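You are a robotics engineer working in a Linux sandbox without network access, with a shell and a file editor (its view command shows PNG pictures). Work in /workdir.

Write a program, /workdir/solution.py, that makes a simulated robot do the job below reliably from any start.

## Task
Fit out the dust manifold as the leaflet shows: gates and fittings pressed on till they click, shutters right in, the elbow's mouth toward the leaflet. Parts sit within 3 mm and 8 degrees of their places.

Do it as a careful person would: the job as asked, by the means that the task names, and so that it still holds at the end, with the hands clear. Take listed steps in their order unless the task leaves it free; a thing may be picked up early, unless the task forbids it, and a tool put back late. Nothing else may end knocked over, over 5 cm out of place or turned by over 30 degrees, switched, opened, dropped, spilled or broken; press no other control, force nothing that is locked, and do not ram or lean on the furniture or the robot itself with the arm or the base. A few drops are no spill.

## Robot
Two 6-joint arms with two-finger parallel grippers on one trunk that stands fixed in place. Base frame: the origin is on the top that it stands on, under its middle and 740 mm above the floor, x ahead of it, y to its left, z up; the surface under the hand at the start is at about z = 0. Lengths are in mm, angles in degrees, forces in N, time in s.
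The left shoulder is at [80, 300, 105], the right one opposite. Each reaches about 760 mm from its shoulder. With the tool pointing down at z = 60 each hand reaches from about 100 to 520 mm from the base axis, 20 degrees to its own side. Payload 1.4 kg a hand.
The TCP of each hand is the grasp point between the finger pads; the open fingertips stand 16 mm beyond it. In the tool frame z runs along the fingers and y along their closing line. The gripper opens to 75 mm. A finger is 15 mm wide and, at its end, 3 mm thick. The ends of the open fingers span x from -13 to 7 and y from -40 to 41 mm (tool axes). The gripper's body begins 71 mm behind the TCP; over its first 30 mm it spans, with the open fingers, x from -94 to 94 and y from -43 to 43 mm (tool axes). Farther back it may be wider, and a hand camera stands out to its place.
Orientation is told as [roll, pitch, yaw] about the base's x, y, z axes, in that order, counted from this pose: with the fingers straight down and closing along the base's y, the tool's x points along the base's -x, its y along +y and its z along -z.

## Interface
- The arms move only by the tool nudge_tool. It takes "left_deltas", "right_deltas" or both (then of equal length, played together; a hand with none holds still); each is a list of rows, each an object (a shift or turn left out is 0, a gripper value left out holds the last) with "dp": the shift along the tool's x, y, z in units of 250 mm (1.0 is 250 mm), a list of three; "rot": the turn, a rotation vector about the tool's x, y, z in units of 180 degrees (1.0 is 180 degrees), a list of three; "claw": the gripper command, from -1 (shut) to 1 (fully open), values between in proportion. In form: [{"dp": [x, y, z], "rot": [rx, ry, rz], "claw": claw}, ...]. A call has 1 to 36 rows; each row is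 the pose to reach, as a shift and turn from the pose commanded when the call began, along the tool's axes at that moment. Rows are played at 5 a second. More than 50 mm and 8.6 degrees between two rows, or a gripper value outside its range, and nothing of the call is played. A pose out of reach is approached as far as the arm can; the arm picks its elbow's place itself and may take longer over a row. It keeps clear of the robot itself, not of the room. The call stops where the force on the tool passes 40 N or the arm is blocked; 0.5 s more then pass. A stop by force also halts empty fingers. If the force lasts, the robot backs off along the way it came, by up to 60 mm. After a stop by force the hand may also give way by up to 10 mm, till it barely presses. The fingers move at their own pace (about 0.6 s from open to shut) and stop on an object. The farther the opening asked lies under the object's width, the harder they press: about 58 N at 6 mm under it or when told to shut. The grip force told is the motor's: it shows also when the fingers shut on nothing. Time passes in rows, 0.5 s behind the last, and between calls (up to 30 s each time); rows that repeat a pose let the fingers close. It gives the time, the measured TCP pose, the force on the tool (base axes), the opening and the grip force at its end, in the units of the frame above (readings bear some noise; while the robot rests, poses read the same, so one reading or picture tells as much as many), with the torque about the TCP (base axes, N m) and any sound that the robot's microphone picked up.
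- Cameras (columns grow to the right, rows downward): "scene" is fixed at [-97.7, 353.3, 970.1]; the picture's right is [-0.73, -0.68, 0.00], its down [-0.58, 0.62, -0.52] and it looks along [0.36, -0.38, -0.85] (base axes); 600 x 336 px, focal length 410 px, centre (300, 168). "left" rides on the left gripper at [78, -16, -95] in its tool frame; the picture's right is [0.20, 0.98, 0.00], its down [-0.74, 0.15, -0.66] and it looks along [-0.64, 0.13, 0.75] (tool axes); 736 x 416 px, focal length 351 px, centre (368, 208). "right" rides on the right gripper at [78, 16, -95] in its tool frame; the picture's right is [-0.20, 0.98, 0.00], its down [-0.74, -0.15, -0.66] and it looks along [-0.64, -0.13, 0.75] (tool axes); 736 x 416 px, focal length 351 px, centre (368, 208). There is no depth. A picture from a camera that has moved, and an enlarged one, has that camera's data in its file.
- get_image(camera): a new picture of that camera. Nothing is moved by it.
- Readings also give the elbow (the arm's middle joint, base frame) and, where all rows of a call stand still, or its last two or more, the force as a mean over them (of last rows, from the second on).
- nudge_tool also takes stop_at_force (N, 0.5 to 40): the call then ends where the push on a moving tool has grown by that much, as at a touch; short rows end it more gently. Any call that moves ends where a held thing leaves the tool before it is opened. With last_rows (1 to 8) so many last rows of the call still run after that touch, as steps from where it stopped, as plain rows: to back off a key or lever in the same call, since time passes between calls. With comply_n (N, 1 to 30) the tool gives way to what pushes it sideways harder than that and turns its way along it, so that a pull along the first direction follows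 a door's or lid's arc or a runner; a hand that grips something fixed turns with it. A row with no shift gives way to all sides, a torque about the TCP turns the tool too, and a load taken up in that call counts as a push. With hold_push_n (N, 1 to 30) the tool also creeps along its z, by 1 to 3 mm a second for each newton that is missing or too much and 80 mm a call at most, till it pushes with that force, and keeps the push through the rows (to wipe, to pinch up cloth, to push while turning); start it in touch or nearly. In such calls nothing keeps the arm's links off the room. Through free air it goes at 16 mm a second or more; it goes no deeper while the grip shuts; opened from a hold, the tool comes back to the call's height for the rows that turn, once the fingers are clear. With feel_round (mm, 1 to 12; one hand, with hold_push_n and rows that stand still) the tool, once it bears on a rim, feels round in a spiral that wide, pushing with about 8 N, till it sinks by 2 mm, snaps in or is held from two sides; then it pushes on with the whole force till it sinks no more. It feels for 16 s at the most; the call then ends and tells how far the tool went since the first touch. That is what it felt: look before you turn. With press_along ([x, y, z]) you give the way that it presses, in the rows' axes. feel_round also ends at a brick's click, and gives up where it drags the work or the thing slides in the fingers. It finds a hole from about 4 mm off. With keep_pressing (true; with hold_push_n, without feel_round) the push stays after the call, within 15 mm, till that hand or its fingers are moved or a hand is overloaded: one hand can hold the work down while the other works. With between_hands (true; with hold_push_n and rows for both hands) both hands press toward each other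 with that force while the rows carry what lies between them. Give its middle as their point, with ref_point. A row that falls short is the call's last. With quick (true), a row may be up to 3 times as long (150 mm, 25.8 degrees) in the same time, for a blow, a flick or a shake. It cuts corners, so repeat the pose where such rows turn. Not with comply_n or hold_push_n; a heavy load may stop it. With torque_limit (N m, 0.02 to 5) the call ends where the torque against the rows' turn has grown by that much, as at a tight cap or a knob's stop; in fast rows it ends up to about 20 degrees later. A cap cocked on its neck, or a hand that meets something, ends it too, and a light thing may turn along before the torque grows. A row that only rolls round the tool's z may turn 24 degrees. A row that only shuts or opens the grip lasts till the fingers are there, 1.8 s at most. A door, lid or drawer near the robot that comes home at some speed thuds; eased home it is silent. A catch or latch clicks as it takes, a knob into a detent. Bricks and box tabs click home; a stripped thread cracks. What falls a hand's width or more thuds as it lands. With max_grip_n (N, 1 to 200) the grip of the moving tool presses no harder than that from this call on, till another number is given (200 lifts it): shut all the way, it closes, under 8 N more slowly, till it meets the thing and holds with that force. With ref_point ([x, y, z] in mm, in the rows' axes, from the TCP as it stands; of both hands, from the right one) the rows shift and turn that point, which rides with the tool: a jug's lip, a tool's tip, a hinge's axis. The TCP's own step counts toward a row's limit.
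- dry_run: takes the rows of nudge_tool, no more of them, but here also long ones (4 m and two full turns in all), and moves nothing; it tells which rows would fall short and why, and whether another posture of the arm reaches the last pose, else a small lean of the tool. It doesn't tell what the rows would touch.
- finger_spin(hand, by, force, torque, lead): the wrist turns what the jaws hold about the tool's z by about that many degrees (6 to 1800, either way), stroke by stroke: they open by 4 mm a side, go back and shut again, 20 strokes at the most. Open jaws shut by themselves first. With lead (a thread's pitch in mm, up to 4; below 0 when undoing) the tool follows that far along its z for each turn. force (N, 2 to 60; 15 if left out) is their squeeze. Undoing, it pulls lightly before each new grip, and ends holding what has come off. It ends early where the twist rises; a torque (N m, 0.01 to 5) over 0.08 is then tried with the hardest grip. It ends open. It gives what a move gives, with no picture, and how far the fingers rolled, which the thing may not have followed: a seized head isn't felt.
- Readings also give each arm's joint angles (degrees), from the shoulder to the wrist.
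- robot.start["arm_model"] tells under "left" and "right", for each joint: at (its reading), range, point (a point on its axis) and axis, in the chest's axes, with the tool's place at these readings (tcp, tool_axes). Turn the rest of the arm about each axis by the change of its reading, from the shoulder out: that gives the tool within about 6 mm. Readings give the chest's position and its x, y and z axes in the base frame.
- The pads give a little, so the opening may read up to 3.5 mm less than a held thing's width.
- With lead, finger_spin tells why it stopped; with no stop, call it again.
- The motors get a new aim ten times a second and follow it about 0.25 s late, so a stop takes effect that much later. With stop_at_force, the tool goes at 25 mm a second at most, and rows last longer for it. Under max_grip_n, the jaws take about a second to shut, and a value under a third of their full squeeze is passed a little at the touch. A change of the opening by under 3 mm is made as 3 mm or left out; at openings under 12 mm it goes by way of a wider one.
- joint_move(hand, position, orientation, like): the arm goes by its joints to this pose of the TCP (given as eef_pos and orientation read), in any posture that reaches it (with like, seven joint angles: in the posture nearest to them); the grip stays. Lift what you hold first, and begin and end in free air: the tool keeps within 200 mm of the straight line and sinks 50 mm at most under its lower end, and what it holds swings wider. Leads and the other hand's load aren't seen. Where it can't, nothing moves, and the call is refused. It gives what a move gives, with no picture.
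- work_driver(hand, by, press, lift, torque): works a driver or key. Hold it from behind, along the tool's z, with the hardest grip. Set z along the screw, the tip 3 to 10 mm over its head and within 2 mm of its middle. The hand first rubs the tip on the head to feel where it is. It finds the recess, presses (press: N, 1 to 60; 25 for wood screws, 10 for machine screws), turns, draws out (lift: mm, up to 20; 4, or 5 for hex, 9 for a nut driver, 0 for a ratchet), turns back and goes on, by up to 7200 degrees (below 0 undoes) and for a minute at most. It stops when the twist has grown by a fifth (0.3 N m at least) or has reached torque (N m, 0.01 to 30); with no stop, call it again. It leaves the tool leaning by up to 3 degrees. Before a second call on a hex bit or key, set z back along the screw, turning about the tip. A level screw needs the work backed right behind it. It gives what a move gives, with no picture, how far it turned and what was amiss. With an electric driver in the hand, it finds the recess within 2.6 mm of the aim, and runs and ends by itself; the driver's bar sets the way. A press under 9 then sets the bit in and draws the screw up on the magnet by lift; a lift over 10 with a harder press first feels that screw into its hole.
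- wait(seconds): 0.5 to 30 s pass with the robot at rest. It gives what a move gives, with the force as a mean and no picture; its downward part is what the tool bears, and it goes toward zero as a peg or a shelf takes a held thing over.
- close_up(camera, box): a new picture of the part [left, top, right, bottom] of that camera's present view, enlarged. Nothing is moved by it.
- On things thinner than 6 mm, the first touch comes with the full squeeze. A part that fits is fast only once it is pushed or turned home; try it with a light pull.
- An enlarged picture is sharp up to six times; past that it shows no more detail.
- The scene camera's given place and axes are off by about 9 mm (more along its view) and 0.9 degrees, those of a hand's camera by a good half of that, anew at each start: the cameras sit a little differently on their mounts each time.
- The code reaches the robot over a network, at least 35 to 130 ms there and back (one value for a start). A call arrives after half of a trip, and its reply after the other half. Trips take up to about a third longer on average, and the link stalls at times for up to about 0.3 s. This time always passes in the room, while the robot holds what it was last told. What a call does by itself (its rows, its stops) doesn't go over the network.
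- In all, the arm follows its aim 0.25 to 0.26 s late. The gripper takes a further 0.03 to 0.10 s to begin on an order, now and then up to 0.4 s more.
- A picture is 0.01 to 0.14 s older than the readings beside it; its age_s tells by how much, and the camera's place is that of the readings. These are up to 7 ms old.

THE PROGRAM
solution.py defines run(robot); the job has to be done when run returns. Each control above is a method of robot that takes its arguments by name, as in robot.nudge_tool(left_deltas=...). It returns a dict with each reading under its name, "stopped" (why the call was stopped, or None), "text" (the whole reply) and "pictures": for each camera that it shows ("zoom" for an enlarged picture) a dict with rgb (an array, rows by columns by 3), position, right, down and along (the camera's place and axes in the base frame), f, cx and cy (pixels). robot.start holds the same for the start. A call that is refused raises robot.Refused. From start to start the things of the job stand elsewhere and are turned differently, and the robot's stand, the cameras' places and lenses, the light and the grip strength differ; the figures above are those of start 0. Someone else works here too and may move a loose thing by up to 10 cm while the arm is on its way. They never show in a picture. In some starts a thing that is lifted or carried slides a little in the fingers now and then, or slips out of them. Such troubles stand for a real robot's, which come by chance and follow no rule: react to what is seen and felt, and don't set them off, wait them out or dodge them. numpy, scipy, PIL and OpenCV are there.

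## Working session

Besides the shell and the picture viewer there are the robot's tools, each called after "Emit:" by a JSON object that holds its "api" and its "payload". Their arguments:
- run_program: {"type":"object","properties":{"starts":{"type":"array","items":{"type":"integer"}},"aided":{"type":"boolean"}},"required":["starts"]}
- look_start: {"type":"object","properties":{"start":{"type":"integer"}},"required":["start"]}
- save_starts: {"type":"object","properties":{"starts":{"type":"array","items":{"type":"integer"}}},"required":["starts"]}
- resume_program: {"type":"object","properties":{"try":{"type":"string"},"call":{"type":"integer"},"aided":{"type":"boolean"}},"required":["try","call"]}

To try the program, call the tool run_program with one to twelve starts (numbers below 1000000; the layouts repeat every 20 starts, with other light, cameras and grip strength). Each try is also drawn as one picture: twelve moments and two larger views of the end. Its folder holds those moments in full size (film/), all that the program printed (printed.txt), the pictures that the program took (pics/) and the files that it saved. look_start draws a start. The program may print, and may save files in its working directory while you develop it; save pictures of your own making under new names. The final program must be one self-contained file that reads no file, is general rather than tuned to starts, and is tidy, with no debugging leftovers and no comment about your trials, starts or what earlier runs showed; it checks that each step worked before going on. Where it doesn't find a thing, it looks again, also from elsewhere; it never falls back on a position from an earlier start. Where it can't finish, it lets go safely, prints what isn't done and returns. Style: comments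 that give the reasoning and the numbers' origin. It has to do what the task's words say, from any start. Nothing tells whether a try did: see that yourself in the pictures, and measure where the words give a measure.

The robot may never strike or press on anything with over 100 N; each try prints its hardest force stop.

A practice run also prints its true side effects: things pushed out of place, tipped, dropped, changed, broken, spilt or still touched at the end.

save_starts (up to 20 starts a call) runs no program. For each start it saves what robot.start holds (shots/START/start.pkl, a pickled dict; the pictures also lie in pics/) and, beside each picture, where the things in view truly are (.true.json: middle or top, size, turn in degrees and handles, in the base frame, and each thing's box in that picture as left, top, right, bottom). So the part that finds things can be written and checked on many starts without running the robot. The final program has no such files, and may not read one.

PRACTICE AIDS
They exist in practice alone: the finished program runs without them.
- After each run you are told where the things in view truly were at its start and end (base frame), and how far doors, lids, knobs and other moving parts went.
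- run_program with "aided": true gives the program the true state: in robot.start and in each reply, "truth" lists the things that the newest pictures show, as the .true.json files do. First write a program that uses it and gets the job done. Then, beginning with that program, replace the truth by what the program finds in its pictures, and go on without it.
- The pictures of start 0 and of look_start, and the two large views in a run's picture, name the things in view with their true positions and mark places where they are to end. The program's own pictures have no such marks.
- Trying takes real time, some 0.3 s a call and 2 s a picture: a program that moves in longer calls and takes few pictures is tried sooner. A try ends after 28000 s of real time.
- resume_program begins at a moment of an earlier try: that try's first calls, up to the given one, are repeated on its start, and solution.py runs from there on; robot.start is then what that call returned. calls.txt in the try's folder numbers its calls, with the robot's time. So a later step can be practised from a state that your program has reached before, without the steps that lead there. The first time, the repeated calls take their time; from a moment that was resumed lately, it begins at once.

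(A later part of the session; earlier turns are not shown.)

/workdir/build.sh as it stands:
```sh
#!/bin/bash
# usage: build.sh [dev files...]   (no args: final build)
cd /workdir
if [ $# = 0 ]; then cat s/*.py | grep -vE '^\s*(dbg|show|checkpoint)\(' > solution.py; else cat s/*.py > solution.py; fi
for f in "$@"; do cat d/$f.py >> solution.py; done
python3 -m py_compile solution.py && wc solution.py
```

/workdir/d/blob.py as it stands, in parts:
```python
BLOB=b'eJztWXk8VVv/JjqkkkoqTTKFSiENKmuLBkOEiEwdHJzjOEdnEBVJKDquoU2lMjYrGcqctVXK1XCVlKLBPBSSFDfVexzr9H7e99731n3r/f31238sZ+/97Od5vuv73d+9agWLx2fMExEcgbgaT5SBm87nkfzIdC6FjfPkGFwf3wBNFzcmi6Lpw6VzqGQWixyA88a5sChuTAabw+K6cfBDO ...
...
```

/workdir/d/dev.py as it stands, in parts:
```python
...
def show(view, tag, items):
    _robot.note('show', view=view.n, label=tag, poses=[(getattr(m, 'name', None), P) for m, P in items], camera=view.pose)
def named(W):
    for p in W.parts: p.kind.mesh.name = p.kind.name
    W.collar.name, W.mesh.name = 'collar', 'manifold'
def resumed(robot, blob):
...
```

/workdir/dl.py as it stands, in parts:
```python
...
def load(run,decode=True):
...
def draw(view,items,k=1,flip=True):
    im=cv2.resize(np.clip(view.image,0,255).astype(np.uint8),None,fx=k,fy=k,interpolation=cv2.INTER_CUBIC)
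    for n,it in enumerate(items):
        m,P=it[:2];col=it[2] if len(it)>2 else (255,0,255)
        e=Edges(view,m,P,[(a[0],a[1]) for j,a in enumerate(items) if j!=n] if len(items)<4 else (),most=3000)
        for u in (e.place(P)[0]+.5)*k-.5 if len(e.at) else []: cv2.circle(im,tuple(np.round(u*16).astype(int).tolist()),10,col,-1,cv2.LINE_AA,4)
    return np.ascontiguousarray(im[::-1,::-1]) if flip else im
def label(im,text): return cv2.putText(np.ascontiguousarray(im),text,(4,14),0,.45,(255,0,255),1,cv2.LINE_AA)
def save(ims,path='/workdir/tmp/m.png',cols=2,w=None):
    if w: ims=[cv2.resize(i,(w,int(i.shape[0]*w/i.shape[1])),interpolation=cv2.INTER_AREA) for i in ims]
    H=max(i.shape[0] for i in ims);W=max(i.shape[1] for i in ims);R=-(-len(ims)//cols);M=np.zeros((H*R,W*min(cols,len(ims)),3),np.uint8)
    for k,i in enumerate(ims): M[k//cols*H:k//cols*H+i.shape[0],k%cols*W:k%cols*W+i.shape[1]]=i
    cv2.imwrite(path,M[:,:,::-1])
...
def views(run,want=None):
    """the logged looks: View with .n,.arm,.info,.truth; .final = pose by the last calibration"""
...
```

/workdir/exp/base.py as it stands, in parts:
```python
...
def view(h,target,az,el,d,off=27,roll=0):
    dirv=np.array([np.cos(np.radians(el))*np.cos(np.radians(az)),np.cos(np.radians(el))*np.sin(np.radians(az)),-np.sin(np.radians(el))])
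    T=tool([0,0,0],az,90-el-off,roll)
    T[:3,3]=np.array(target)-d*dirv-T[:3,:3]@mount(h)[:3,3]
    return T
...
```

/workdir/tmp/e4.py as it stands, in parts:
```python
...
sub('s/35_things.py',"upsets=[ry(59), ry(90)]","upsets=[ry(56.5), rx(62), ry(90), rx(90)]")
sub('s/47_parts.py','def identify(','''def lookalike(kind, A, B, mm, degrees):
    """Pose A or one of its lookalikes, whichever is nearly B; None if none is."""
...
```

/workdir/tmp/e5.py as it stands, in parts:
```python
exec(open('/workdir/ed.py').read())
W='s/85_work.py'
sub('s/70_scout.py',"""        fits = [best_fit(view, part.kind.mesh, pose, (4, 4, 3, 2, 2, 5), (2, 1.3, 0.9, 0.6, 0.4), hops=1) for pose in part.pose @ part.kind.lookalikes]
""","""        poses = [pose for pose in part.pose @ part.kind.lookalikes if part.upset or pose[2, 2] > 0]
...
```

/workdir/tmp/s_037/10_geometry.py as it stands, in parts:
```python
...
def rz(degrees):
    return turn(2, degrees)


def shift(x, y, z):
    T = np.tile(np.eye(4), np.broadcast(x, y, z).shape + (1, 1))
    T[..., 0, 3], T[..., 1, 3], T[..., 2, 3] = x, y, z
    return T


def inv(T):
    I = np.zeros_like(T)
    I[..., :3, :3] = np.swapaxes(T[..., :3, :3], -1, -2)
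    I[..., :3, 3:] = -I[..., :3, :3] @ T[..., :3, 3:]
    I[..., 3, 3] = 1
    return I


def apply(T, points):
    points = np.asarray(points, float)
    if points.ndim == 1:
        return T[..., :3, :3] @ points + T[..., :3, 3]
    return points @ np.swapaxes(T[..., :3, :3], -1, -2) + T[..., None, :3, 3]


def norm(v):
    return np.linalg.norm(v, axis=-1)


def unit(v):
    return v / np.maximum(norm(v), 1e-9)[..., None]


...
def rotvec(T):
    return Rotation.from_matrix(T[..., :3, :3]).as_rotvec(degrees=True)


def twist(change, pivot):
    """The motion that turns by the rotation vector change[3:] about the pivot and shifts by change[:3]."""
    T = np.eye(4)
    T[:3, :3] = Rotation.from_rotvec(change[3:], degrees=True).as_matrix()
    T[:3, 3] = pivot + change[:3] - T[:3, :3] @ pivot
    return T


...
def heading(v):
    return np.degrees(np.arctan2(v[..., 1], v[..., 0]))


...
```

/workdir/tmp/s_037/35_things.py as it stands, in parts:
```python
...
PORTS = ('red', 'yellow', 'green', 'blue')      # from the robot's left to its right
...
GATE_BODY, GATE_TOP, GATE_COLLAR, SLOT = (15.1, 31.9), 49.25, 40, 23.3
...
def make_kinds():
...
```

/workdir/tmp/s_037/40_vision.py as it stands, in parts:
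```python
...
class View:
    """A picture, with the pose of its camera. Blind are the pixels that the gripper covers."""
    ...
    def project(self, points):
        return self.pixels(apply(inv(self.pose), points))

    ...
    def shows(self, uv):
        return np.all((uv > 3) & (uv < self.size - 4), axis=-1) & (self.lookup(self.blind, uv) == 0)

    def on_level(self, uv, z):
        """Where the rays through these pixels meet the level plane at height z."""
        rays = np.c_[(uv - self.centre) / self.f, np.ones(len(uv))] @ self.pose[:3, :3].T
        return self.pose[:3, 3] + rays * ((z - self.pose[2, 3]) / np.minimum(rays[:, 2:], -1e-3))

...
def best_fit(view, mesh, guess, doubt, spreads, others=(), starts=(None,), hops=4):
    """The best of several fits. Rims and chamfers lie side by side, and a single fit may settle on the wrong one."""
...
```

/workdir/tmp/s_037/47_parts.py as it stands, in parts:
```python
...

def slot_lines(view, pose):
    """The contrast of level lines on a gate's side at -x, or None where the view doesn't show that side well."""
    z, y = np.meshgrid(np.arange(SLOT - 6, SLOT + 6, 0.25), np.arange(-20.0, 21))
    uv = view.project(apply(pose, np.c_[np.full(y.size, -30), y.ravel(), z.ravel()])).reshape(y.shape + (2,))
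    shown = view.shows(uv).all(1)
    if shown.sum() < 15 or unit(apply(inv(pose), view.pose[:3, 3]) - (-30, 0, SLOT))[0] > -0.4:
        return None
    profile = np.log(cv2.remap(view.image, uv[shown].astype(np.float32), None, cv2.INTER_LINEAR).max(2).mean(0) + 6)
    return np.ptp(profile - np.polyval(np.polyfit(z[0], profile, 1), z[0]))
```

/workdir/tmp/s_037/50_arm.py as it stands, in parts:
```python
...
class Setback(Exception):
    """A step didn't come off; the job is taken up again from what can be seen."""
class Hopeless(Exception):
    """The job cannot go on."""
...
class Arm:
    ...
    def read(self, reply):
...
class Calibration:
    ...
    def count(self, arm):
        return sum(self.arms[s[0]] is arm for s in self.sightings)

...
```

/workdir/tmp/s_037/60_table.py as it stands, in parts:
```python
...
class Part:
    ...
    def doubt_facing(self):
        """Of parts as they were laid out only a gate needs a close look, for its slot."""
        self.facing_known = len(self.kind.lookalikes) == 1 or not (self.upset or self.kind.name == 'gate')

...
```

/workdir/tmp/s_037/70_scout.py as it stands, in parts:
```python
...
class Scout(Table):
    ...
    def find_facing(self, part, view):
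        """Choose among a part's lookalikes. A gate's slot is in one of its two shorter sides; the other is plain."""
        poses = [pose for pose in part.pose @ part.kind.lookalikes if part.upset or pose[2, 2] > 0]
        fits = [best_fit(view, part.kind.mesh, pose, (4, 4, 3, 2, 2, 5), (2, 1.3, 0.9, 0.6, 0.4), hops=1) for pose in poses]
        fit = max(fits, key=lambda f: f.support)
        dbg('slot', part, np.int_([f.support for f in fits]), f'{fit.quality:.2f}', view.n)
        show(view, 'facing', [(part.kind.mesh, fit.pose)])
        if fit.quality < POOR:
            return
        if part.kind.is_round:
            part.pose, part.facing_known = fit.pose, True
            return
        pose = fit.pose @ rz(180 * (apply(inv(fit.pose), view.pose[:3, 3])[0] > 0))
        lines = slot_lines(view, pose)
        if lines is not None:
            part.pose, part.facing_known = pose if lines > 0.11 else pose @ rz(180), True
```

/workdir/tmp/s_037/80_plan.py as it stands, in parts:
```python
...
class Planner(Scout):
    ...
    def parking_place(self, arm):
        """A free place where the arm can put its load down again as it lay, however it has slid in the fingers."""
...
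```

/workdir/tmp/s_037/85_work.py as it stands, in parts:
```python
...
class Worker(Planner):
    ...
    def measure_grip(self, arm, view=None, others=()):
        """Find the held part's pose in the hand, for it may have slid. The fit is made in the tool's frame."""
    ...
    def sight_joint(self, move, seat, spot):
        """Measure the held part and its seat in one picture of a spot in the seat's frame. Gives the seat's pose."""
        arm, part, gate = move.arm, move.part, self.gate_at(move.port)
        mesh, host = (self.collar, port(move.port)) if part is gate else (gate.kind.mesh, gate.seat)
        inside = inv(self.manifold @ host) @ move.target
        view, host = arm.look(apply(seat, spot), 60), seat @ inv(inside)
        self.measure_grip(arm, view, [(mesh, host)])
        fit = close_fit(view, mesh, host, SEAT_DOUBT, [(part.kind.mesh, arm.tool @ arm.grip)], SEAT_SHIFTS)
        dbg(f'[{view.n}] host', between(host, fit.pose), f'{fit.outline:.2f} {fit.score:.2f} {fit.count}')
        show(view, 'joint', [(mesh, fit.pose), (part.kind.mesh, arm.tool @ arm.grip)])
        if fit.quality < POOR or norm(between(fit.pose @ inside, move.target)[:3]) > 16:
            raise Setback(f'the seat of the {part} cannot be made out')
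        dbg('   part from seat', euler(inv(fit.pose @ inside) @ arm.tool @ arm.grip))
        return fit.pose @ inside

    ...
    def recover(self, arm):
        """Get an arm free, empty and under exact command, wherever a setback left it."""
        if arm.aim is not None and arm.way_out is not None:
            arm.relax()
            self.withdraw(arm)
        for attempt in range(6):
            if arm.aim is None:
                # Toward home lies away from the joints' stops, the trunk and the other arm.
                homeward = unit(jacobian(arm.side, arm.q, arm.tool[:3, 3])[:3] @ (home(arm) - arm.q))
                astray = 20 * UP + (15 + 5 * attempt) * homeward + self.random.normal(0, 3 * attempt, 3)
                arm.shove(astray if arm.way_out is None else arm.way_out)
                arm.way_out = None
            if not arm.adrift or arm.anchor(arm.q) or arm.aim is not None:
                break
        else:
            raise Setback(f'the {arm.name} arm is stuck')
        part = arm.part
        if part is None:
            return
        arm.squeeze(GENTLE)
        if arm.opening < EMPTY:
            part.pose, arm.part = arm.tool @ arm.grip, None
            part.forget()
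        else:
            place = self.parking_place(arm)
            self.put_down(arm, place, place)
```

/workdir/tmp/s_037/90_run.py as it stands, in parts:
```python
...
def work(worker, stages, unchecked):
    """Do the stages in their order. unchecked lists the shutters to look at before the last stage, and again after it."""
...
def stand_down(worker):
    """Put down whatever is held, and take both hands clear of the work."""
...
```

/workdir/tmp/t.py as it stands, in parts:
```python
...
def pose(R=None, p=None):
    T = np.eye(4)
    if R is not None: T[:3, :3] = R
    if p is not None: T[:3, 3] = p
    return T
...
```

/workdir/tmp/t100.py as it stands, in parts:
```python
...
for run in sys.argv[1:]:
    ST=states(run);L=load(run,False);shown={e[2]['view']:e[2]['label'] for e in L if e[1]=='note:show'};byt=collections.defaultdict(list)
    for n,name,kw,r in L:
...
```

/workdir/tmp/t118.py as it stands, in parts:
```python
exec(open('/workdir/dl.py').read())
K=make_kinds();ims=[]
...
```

View /workdir/tmp/m.png

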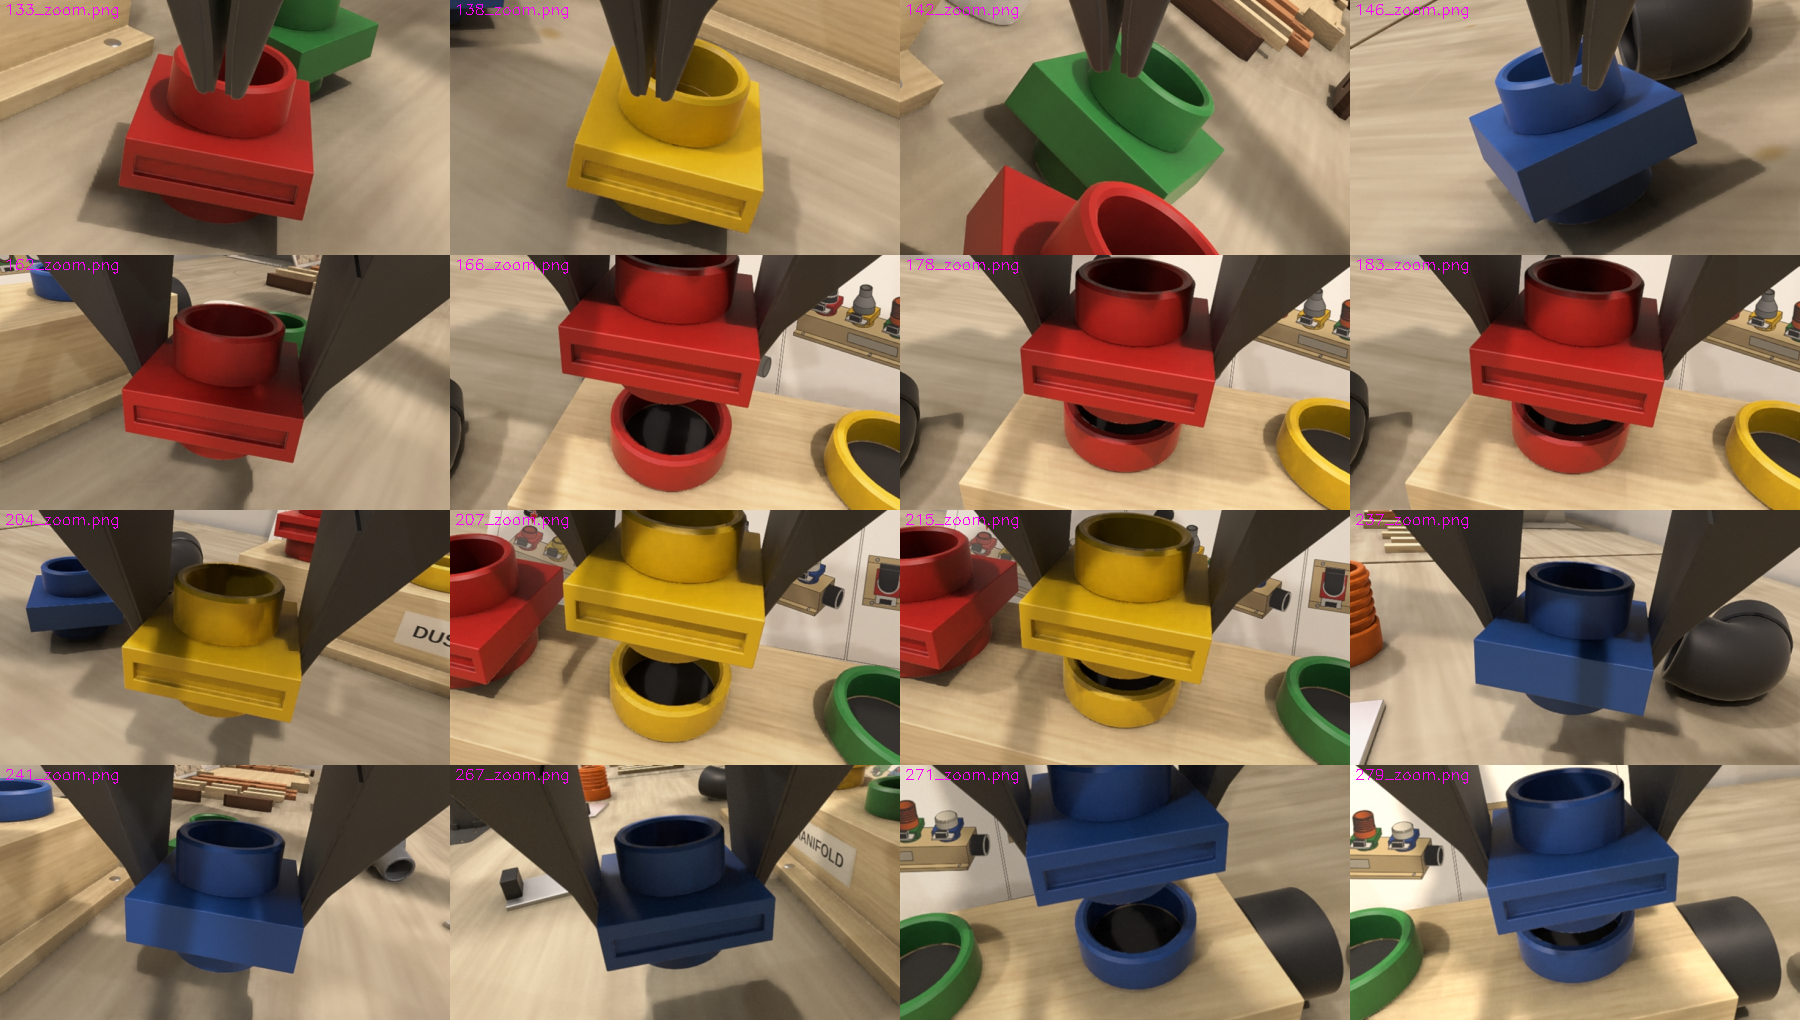

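```bash
cd /workdir && export OMP_NUM_THREADS=1 OPENBLAS_NUM_THREADS=1 && ls -d runs/*/log.pkl | sed 's/runs.//;s/.log.pkl//' | tr '\n' ' ' | tail -c 900; echo; cat > tmp/t119.py <<'E'
exec(open('/workdir/dl.py').read())
out=[]
def patch(view,pose):
    z,y=np.meshgrid(np.arange(SLOT-6,SLOT+6,0.25),np.arange(-20.0,21))
    uv=view.project(apply(pose,np.c_[np.full(y.size,-30),y.ravel(),z.ravel()])).reshape(y.shape+(2,))
    return cv2.remap(view.image,uv.astype(np.float32),None,cv2.INTER_LINEAR),view.shows(uv),unit(apply(inv(pose),view.pose[:3,3])-(-30,0,SLOT))
for run in sys.argv[2:]:
    try: L=load(run,False)
    except Exception as e: print(run,e);continue
    sh=[e[2] for e in L if e[1]=='note:show' and e[2]['label'] in('hand','joint','facing')]
    sh=[(s,s['poses'][1 if s['label']=='joint' else 0]) for s in sh]
    sh=[(s,P) for s,(nm,P) in sh if nm=='gate'];del L
    V={v.n:v for v in views(run,{s['view'] for s,P in sh})}
    for s,P in sh:
        v=V.get(s['view'])
        if v is None: continue
        back=apply(inv(P),v.pose[:3,3])[0]>0
        Q=P@rz(180*back);im,ok,d=patch(v,Q)
        slot=None if s['label']=='facing' else not back
        if s['label']=='facing' and v.truth:
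            m=apply(Q,(0,0,25));ts=[t for t in v.truth if 'blast' in t['name'] and norm((np.array(t['centre'])-m)[:2])<35]
            if ts and Q[2,2]>0.95:
                t=ts[0];a=[t[k] for k in t if 'turn' in k or 'yaw' in k][0]
                slot=bool(np.cos(np.radians(heading(Q[:3,0])-90-a))>0)
        out.append(dict(run=run,n=v.n,label=s['label'],slot=slot,im=im,ok=ok,d=d,old=slot_lines(v,Q),part=v.info['part']))
pickle.dump(out,open(sys.argv[1],'wb'));print(len(out))
E
R=$(ls -d runs/03[0-3]_*/log.pkl runs/02[5-9]_*/log.pkl 2>/dev/null | sed 's/runs.//;s/.log.pkl//'); A=$(echo "$R" | awk 'NR%2'); B=$(echo "$R" | awk 'NR%2==0'); (timeout 560 python3 tmp/t119.py tmp/slotA.pkl $A > tmp/o1.txt 2>&1 &) ; timeout 560 python3 tmp/t119.py tmp/slotB.pkl $B > tmp/o2.txt 2>&1; sleep 15; tail -3 tmp/o1.txt tmp/o2.txt
```

```text
3_start35 023_start37 023_start41 023_start42 023_start43 023_start44 023_start45 023_start46 023_start50 023_start56 023_start58 023_start59 024_start37 024_start41 024_start42 024_start43 024_start44 024_start45 024_start46 024_start56 024_start58 024_start59 025_start59 026_start59 027_start13 027_start15 027_start16 027_start17 027_start42 027_start44 027_start46 027_start56 027_start58 027_start59 028_start18 028_start19 028_start27 028_start29 028_start30 028_start31 028_start33 028_start34 028_start38 028_start39 028_start47 028_start76 029_start19 030_start19 031_start13 031_start15 031_start36 031_start53 031_start55 031_start57 031_start62 031_start64 031_start66 031_start76 031_start79 031_start96 032_start64 033_start13 033_start15 033_start36 033_start48 033_start49 033_start51 033_start52 033_start54 033_start60 033_start61 033_start66 033_start76 035_start105 036_start105 tail: option used in invalid context -- 3
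```

```bash
cd /workdir && export OMP_NUM_THREADS=1 OPENBLAS_NUM_THREADS=1 && cat tmp/o1.txt tmp/o2.txt | tail; cat > tmp/t120.py <<'E'
import pickle,numpy as np
D=pickle.load(open('tmp/slotA.pkl','rb'))+pickle.load(open('tmp/slotB.pkl','rb'))
z=np.arange(48)*.25
def c(p): return np.ptp(p-np.polyval(np.polyfit(z,p,1),z))
def new(d,how):
    sh=d['ok'].all(1)
    if sh.sum()<15 or d['d'][0]>-0.4: return None
    g=np.log(d['im'][sh].max(2)+6.)
    if how=='mean': return c(np.log(d['im'][sh].max(2).mean(0)+6))
    if how=='med': return c(np.median(g-g.mean(1,keepdims=True),0))
    if how=='dmed': return c(np.r_[0,np.cumsum(np.median(np.diff(g,axis=1),0))])
    if how=='thirds': return min(c(x.mean(0)) for x in np.array_split(g,3))
    if how=='mid3': return np.median([c(x.mean(0)) for x in np.array_split(g,3)])
if __name__=='__main__':
  for lab in ('facing','hand','joint'):
    for slot in (True,False,None):
        S=[d for d in D if d['label']==lab and d['slot'] is slot]
        if not S: continue
        print(lab,slot,len(S))
        for how in ('mean','med','dmed','thirds'):
            v=np.array([x for x in (new(d,how) for d in S) if x is not None])
            if len(v): print('   ',how,len(v),np.sort(v)[:5].round(3),np.percentile(v,(5,50,95)).round(3),np.sort(v)[-5:].round(3))
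E
python3 tmp/t120.py
```

```text
740
768
facing True 173
    mean 153 [0.104 0.192 0.195 0.231 0.24 ] [0.246 0.397 0.522] [0.581 0.586 0.588 0.59  0.671]
    med 153 [0.112 0.21  0.216 0.218 0.225] [0.247 0.406 0.535] [0.622 0.633 0.635 0.669 0.672]
    dmed 153 [0.024 0.067 0.074 0.075 0.08 ] [0.092 0.394 0.528] [0.58  0.595 0.617 0.661 0.712]
    thirds 153 [0.05  0.167 0.178 0.185 0.187] [0.221 0.366 0.491] [0.522 0.531 0.555 0.556 0.656]
facing False 81
    mean 66 [0.008 0.008 0.008 0.009 0.009] [0.009 0.016 0.125] [0.06  0.146 0.266 0.291 0.325]
    med 66 [0.009 0.009 0.009 0.01  0.01 ] [0.01  0.017 0.237] [0.046 0.301 0.357 0.57  0.742]
    dmed 66 [0.007 0.008 0.009 0.009 0.01 ] [0.009 0.017 0.065] [0.044 0.072 0.087 0.106 0.112]
    thirds 66 [0.007 0.008 0.008 0.008 0.009] [0.008 0.016 0.219] [0.035 0.281 0.308 0.373 0.438]
facing None 66
    mean 38 [0.002 0.005 0.01  0.012 0.014] [0.009 0.284 0.566] [0.525 0.531 0.561 0.598 0.774]
    med 38 [0.006 0.007 0.011 0.013 0.016] [0.01  0.328 0.579] [0.565 0.57  0.57  0.626 0.753]
    dmed 38 [0.002 0.005 0.011 0.012 0.012] [0.01  0.05  0.571] [0.468 0.526 0.562 0.622 0.747]
    thirds 38 [0.004 0.006 0.007 0.009 0.012] [0.007 0.219 0.561] [0.448 0.523 0.559 0.575 0.731]
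hand True 697
    mean 628 [0.22  0.221 0.225 0.226 0.23 ] [0.264 0.365 0.549] [0.739 0.796 0.823 0.854 0.873]
    med 628 [0.22  0.22  0.226 0.227 0.23 ] [0.267 0.374 0.566] [0.764 0.812 0.856 0.866 0.898]
    dmed 628 [0.224 0.225 0.231 0.231 0.232] [0.262 0.369 0.557] [0.749 0.8   0.854 0.865 0.871]
    thirds 628 [0.213 0.214 0.22  0.222 0.222] [0.248 0.342 0.524] [0.717 0.748 0.784 0.837 0.85 ]
hand False 88
    mean 39 [0.002 0.002 0.002 0.002 0.003] [0.002 0.006 0.024] [0.017 0.023 0.024 0.024 0.474]
    med 39 [0.002 0.002 0.003 0.003 0.003] [0.003 0.007 0.017] [0.014 0.015 0.016 0.026 0.472]
    dmed 39 [0.002 0.002 0.002 0.003 0.003] [0.002 0.006 0.023] [0.015 0.017 0.022 0.027 0.469]
    thirds 39 [0.002 0.003 0.003 0.003 0.003] [0.003 0.007 0.017] [0.014 0.015 0.016 0.025 0.451]
joint True 403
    mean 403 [0.22  0.221 0.226 0.248 0.255] [0.275 0.368 0.512] [0.55  0.55  0.553 0.558 0.564]
    med 403 [0.22  0.22  0.226 0.23  0.241] [0.275 0.37  0.524] [0.551 0.556 0.565 0.565 0.575]
    dmed 403 [0.224 0.225 0.231 0.233 0.249] [0.273 0.366 0.52 ] [0.546 0.55  0.555 0.564 0.569]
    thirds 403 [0.214 0.222 0.222 0.229 0.236] [0.259 0.339 0.482] [0.529 0.535 0.536 0.549 0.555]
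```

```bash
cd /workdir && export OMP_NUM_THREADS=1 OPENBLAS_NUM_THREADS=1 && cat > tmp/t121.py <<'E'
exec(open('/workdir/dl.py').read())
sys.path.insert(0,'tmp');import t120
K=make_kinds();ims=[]
for d in t120.D:
    v=t120.new(d,'mean')
    if v is None: continue
    if (d['slot'] is False and v>0.05) or (d['slot'] is True and v<0.2):
        print(d['run'],d['n'],d['label'],d['slot'],[round(t120.new(d,h),3) for h in ('mean','med','dmed','thirds')],d['d'].round(2),d['ok'].all(1).sum())
        V=views(d['run'],{d['n']})[0];s=[e[2] for e in load(d['run'],False) if e[1]=='note:show' and e[2]['view']==d['n']][0]
        ims.append(label(draw(V,[(K['gate'].mesh,s['poses'][0][1])]),f"{d['run']} {d['n']} {d['slot']} {v:.2f}"))
save(ims[:12],cols=3,w=600)
E
timeout 500 python3 tmp/t121.py
```

```text
027_start13 152 facing False [np.float64(0.056), np.float64(0.033), np.float64(0.034), np.float64(0.029)] [-0.84  0.17  0.51] 41
028_start33 306 hand False [np.float64(0.474), np.float64(0.472), np.float64(0.469), np.float64(0.451)] [-0.96 -0.15 -0.22] 36
027_start15 521 facing True [np.float64(0.104), np.float64(0.112), np.float64(0.024), np.float64(0.05)] [-0.88  0.23  0.41] 41
027_start15 606 facing False [np.float64(0.325), np.float64(0.742), np.float64(0.106), np.float64(0.281)] [-0.75  0.32  0.57] 41
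027_start15 610 facing True [np.float64(0.195), np.float64(0.21), np.float64(0.091), np.float64(0.206)] [-0.87  0.07  0.49] 41
027_start15 677 facing True [np.float64(0.192), np.float64(0.218), np.float64(0.085), np.float64(0.26)] [-0.88 -0.12  0.46] 41
027_start15 857 facing False [np.float64(0.146), np.float64(0.301), np.float64(0.072), np.float64(0.308)] [-0.69 -0.07  0.72] 41
027_start15 1160 facing False [np.float64(0.291), np.float64(0.57), np.float64(0.087), np.float64(0.438)] [-0.84  0.27  0.47] 41
027_start15 1535 facing False [np.float64(0.266), np.float64(0.357), np.float64(0.112), np.float64(0.373)] [-0.85  0.3   0.43] 41
031_start64 68 facing False [np.float64(0.06), np.float64(0.037), np.float64(0.039), np.float64(0.031)] [-0.87  0.1   0.48] 41
```

View /workdir/tmp/m.png

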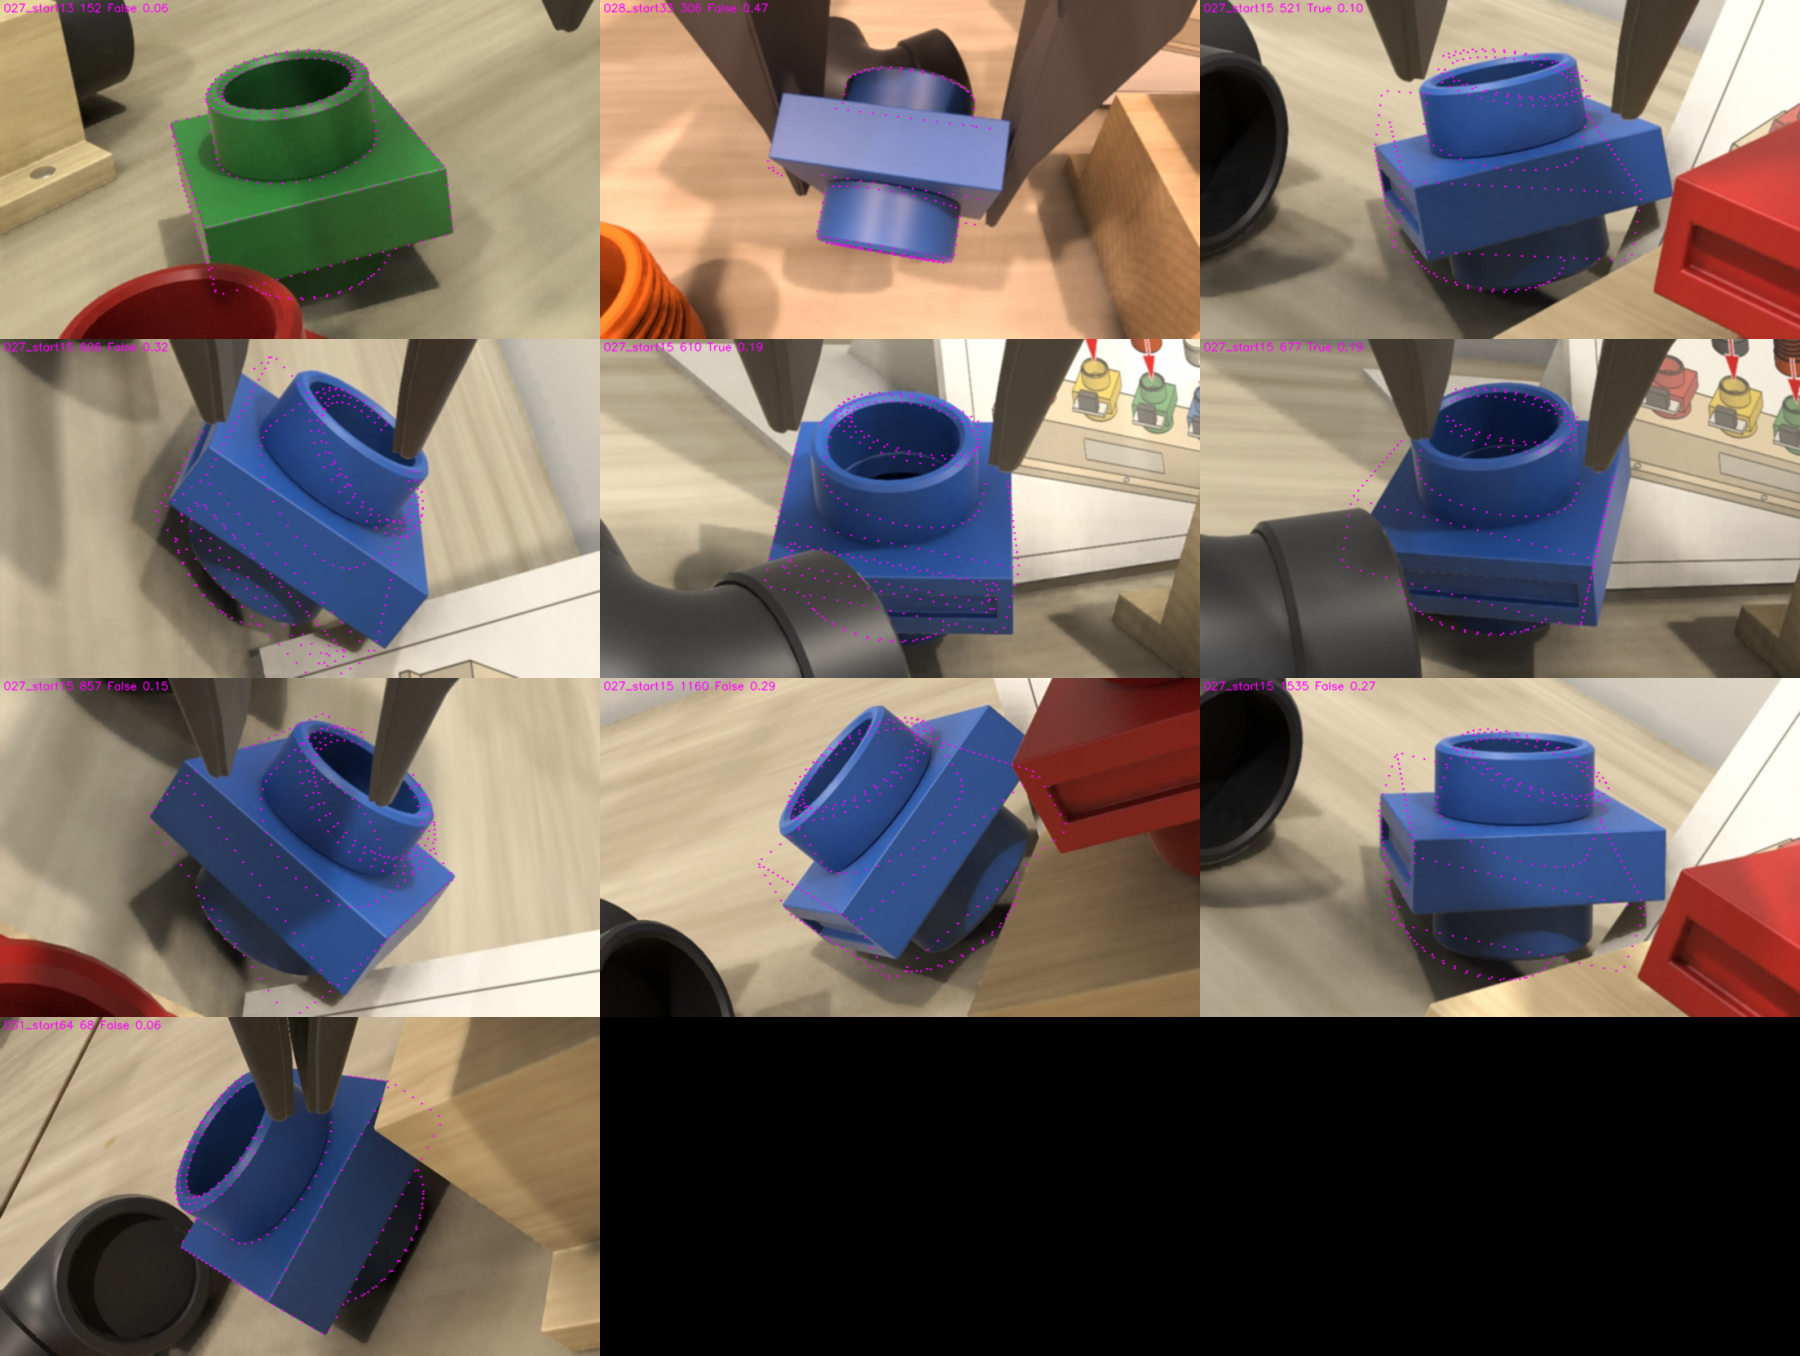

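```bash
cd /workdir && export OMP_NUM_THREADS=1 OPENBLAS_NUM_THREADS=1 && python3 - <<'E'
def sub(p,a,b):
    t=open(p).read();assert t.count(a)==1,(p,a);open(p,'w').write(t.replace(a,b))
sub('s/47_parts.py','''def slot_lines(view, pose):
    """The contrast of level lines on a gate's side at -x, or None where the view doesn't show that side well."""
''','''def shows_slot(view, pose):
    """Whether a gate's side at -x has the slot's level lines; None where the view doesn't show that side well."""
''')
sub('s/47_parts.py','''    profile = np.log(cv2.remap(view.image, uv[shown].astype(np.float32), None, cv2.INTER_LINEAR).max(2).mean(0) + 6)
    return np.ptp(profile - np.polyval(np.polyfit(z[0], profile, 1), z[0]))
''','''    strips = np.log(cv2.remap(view.image, uv[shown].astype(np.float32), None, cv2.INTER_LINEAR).max(2) + 6)
    # The median leaves out what covers only some of the side. A slot's contrast is over 0.2, a plain side's under 0.05.
    profile = np.median(strips - strips.mean(1, keepdims=True), axis=0)
    return bool(np.ptp(profile - np.polyval(np.polyfit(z[0], profile, 1), z[0])) > 0.11)
''')
sub('s/70_scout.py','''        lines = slot_lines(view, pose)
        if lines is not None:
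            part.pose, part.facing_known = pose if lines > 0.11 else pose @ rz(180), True
''','''        slotted = shows_slot(view, pose)
        if slotted is not None:
            part.pose, part.facing_known = pose if slotted else pose @ rz(180), True
''')
sub('s/85_work.py','''        self.measure_grip(arm, view, [(mesh, host)])
''','''        self.measure_grip(arm, view, [(mesh, host)])
        if part is gate and shows_slot(view, arm.tool @ arm.grip) is False:
            raise Setback(f'the {part} would go on with its slot to the back')
''')
sub('s/85_work.py','''        else:
            place = self.parking_place(arm)
''','''        else:
            part.doubt_facing()         # the step may have failed because the part was the wrong way round
            place = self.parking_place(arm)
''')
E
grep -n slot_lines s/*.py; cat > tmp/t122.py <<'E'
exec(open('/workdir/dl.py').read())
K=make_kinds();g=K['gate']
for n,c,a in ((142,(362,-215),-8),(133,(334,-121),-151),(146,(336,266),142)):
    j=json.load(open(f'runs/037_start110/pics/{n}_zoom.json'));j['rgb']=cv2.imread(f'runs/037_start110/pics/{n}_zoom.png')[:,:,::-1]
    ax=np.c_[j['right'],j['down'],j['along']];cam=shift(*j['position'])@twist(np.r_[0,0,0,rotvec(ax)],np.zeros(3))
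    v=View(j,cam);P=shift(*c,0)@rz(a+90)
    ctr=v.on_level(np.array([v.size/2.]),25)[0]
    best=max((best_fit(v,g.mesh,shift(*(cam[:3,3]+unit(ctr-cam[:3,3])*d-apply(P,(0,0,25))))@P,(10,10,10,5,5,8),(8,5,3,2,1.3,.9,.6,.4)) for d in norm(np.r_[c,25]-cam[:3,3])+np.array([-15,0,15])),key=lambda f:f.support)
    Q=best.pose@rz(180*(apply(inv(best.pose),cam[:3,3])[0]>0))
    z,y=np.meshgrid(np.arange(SLOT-6,SLOT+6,0.25),np.arange(-20.0,21));uv=v.project(apply(Q,np.c_[np.full(y.size,-30),y.ravel(),z.ravel()])).reshape(y.shape+(2,))
    p=np.log(cv2.remap(v.image,uv.astype(np.float32),None,1).max(2).mean(0)+6)
    print(n,round(best.quality,2),'slot side to camera truly',apply(inv(best.pose),cam[:3,3])[0]<0,'old',round(np.ptp(p-np.polyval(np.polyfit(z[0],p,1),z[0])),3),'new',shows_slot(v,Q))
E
python3 tmp/t122.py; cat > d/flip.py <<'E'
_ff = Scout.find_facing; _flipped = []
def _ff2(self, part, view):
    _ff(self, part, view)
    if part.facing_known and part not in _flipped and part.colour in ('green', 'blue'):
        _flipped.append(part); part.pose = part.pose @ rz(180)
Scout.find_facing = _ff2
def run(robot):
    global _robot, advance
    _robot = robot = Rec(robot); W, stages = resumed(robot, BLOB); named(W)
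    _adv = advance
    def advance(w, todo):
        if todo[0].kind.name != 'gate': raise Hopeless('gates done')
        _adv(w, todo)
    try: work(W, stages, list(PORTS * 2))
    except (Hopeless, Setback) as e: print('Giving up', e)
    stand_down(W)
E
python3 res.py 035_start105 -1 99 flip
```

```text
142 0.46 slot side to camera truly False old 0.121 new False
133 0.57 slot side to camera truly True old 0.533 new True
146 0.54 slot side to camera truly False old 0.014 new False
  2342  16734 136606 solution.py
resume 035_start105 at 43 end
```

Emit:
{"api": "resume_program", "payload": {"try": "035_start105", "call": 43, "aided": true}}

```text
start 105: the program ran to its end; ended at 888 s after 379 calls; force stops 0; side effects: none; picture: runs/038_start105/film.png
truly, at the start (base frame, mm): gate shutter middle [178.0, 68.0, 10.0], turned -89.0 degrees; gate shutter middle [168.0, -83.0, 10.0], turned -79.0 degrees; gate shutter middle [257.0, 385.0, 10.0], turned -95.0 degrees; gate shutter middle [6.0, -153.0, 10.0], turned -143.0 degrees; red blast gate middle [281.0, -65.0, 25.0], turned 127.0 degrees; black elbow middle [567.0, 355.0, 23.0], turned 100.0 degrees; yellow blast gate middle [275.0, 95.0, 25.0], turned 72.0 degrees; grey reducer middle [498.0, -214.0, 21.0], turned 36.0 degrees; green blast gate middle [228.0, -167.0, 25.0], turned 177.0 degrees; ribbed hose cuff middle [129.0, 140.0, 27.0], turned 171.0 degrees; blue blast gate middle [274.0, 242.0, 25.0], turned -170.0 degrees; blanking cap middle [277.0, -423.0, 12.0], turned 111.0 degrees; pointed infill middle [400.0, -496.0, 10.0], turned 0.0 degrees; pointed infill middle [280.0, -496.0, 10.0], turned 0.0 degrees; leaflet middle [552.0, 55.0, 133.0], turned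 -90.0 degrees; under bar middle [338.0, -546.0, 10.0], turned 0.0 degrees
truly, at the end (base frame, mm): gate shutter middle [178.0, 68.0, 10.0], turned -89.0 degrees; gate shutter middle [168.0, -83.0, 10.0], turned -79.0 degrees; gate shutter middle [257.0, 385.0, 10.0], turned -95.0 degrees; gate shutter middle [6.0, -153.0, 10.0], turned -143.0 degrees; red blast gate middle [370.0, 135.0, 82.0], turned -90.0 degrees; black elbow middle [567.0, 355.0, 23.0], turned 100.0 degrees; yellow blast gate middle [370.0, 45.0, 82.0], turned -90.0 degrees; grey reducer middle [498.0, -214.0, 21.0], turned 36.0 degrees; green blast gate middle [370.0, -45.0, 82.0], turned -90.0 degrees; ribbed hose cuff middle [129.0, 140.0, 27.0], turned 171.0 degrees; blue blast gate middle [370.0, -135.0, 82.0], turned -90.0 degrees; blanking cap middle [277.0, -423.0, 12.0], turned 111.0 degrees; pointed infill middle [280.0, -496.0, 10.0], turned 0.0 degrees; under bar middle [338.0, -546.0, 10.0], turned 0.0 degrees; pointed infill middle [400.0, -496.0, 10.0], turned 0.0 degrees; under bar middle [338.0, -590.0, 10.0], turned 0.0 degrees
Setback: the green gate would go on with its slot to the back.
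Setback: the left arm was stopped: stopped in row 6 (left hand): the held thing left the tool; the commanded pose is now the measured one.
Setback: the blue gate would go on with its slot to the back.
Giving up gates done
```

```bash
cd /workdir && ./build.sh && cp solution.py tmp/solution_039.py && rm -rf tmp/s_039 && cp -r s tmp/s_039 && grep -c "dbg\|show(\|checkpoint\|truth\|open(" solution.py; diff tmp/solution_037.py solution.py
```

```text
  2224  15976 121702 solution.py
0
903,904c903,904
< def slot_lines(view, pose):
<     """The contrast of level lines on a gate's side at -x, or None where the view doesn't show that side well."""
---
> def shows_slot(view, pose):
>     """Whether a gate's side at -x has the slot's level lines; None where the view doesn't show that side well."""
910,911c910,913
<     profile = np.log(cv2.remap(view.image, uv[shown].astype(np.float32), None, cv2.INTER_LINEAR).max(2).mean(0) + 6)
<     return np.ptp(profile - np.polyval(np.polyfit(z[0], profile, 1), z[0]))
---
>     strips = np.log(cv2.remap(view.image, uv[shown].astype(np.float32), None, cv2.INTER_LINEAR).max(2) + 6)
>     # The median leaves out what covers only some of the side. A slot's contrast is over 0.2, a plain side's under 0.05.
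>     profile = np.median(strips - strips.mean(1, keepdims=True), axis=0)
>     return bool(np.ptp(profile - np.polyval(np.polyfit(z[0], profile, 1), z[0])) > 0.11)
1627,1629c1629,1631
<         lines = slot_lines(view, pose)
<         if lines is not None:
<             part.pose, part.facing_known = pose if lines > 0.11 else pose @ rz(180), True
---
>         slotted = shows_slot(view, pose)
>         if slotted is not None:
>             part.pose, part.facing_known = pose if slotted else pose @ rz(180), True
1959a1962,1963
>         if part is gate and shows_slot(view, arm.tool @ arm.grip) is False:
>             raise Setback(f'the {part} would go on with its slot to the back')
2122a2127
>             part.doubt_facing()         # the step may have failed because the part was the wrong way round
```

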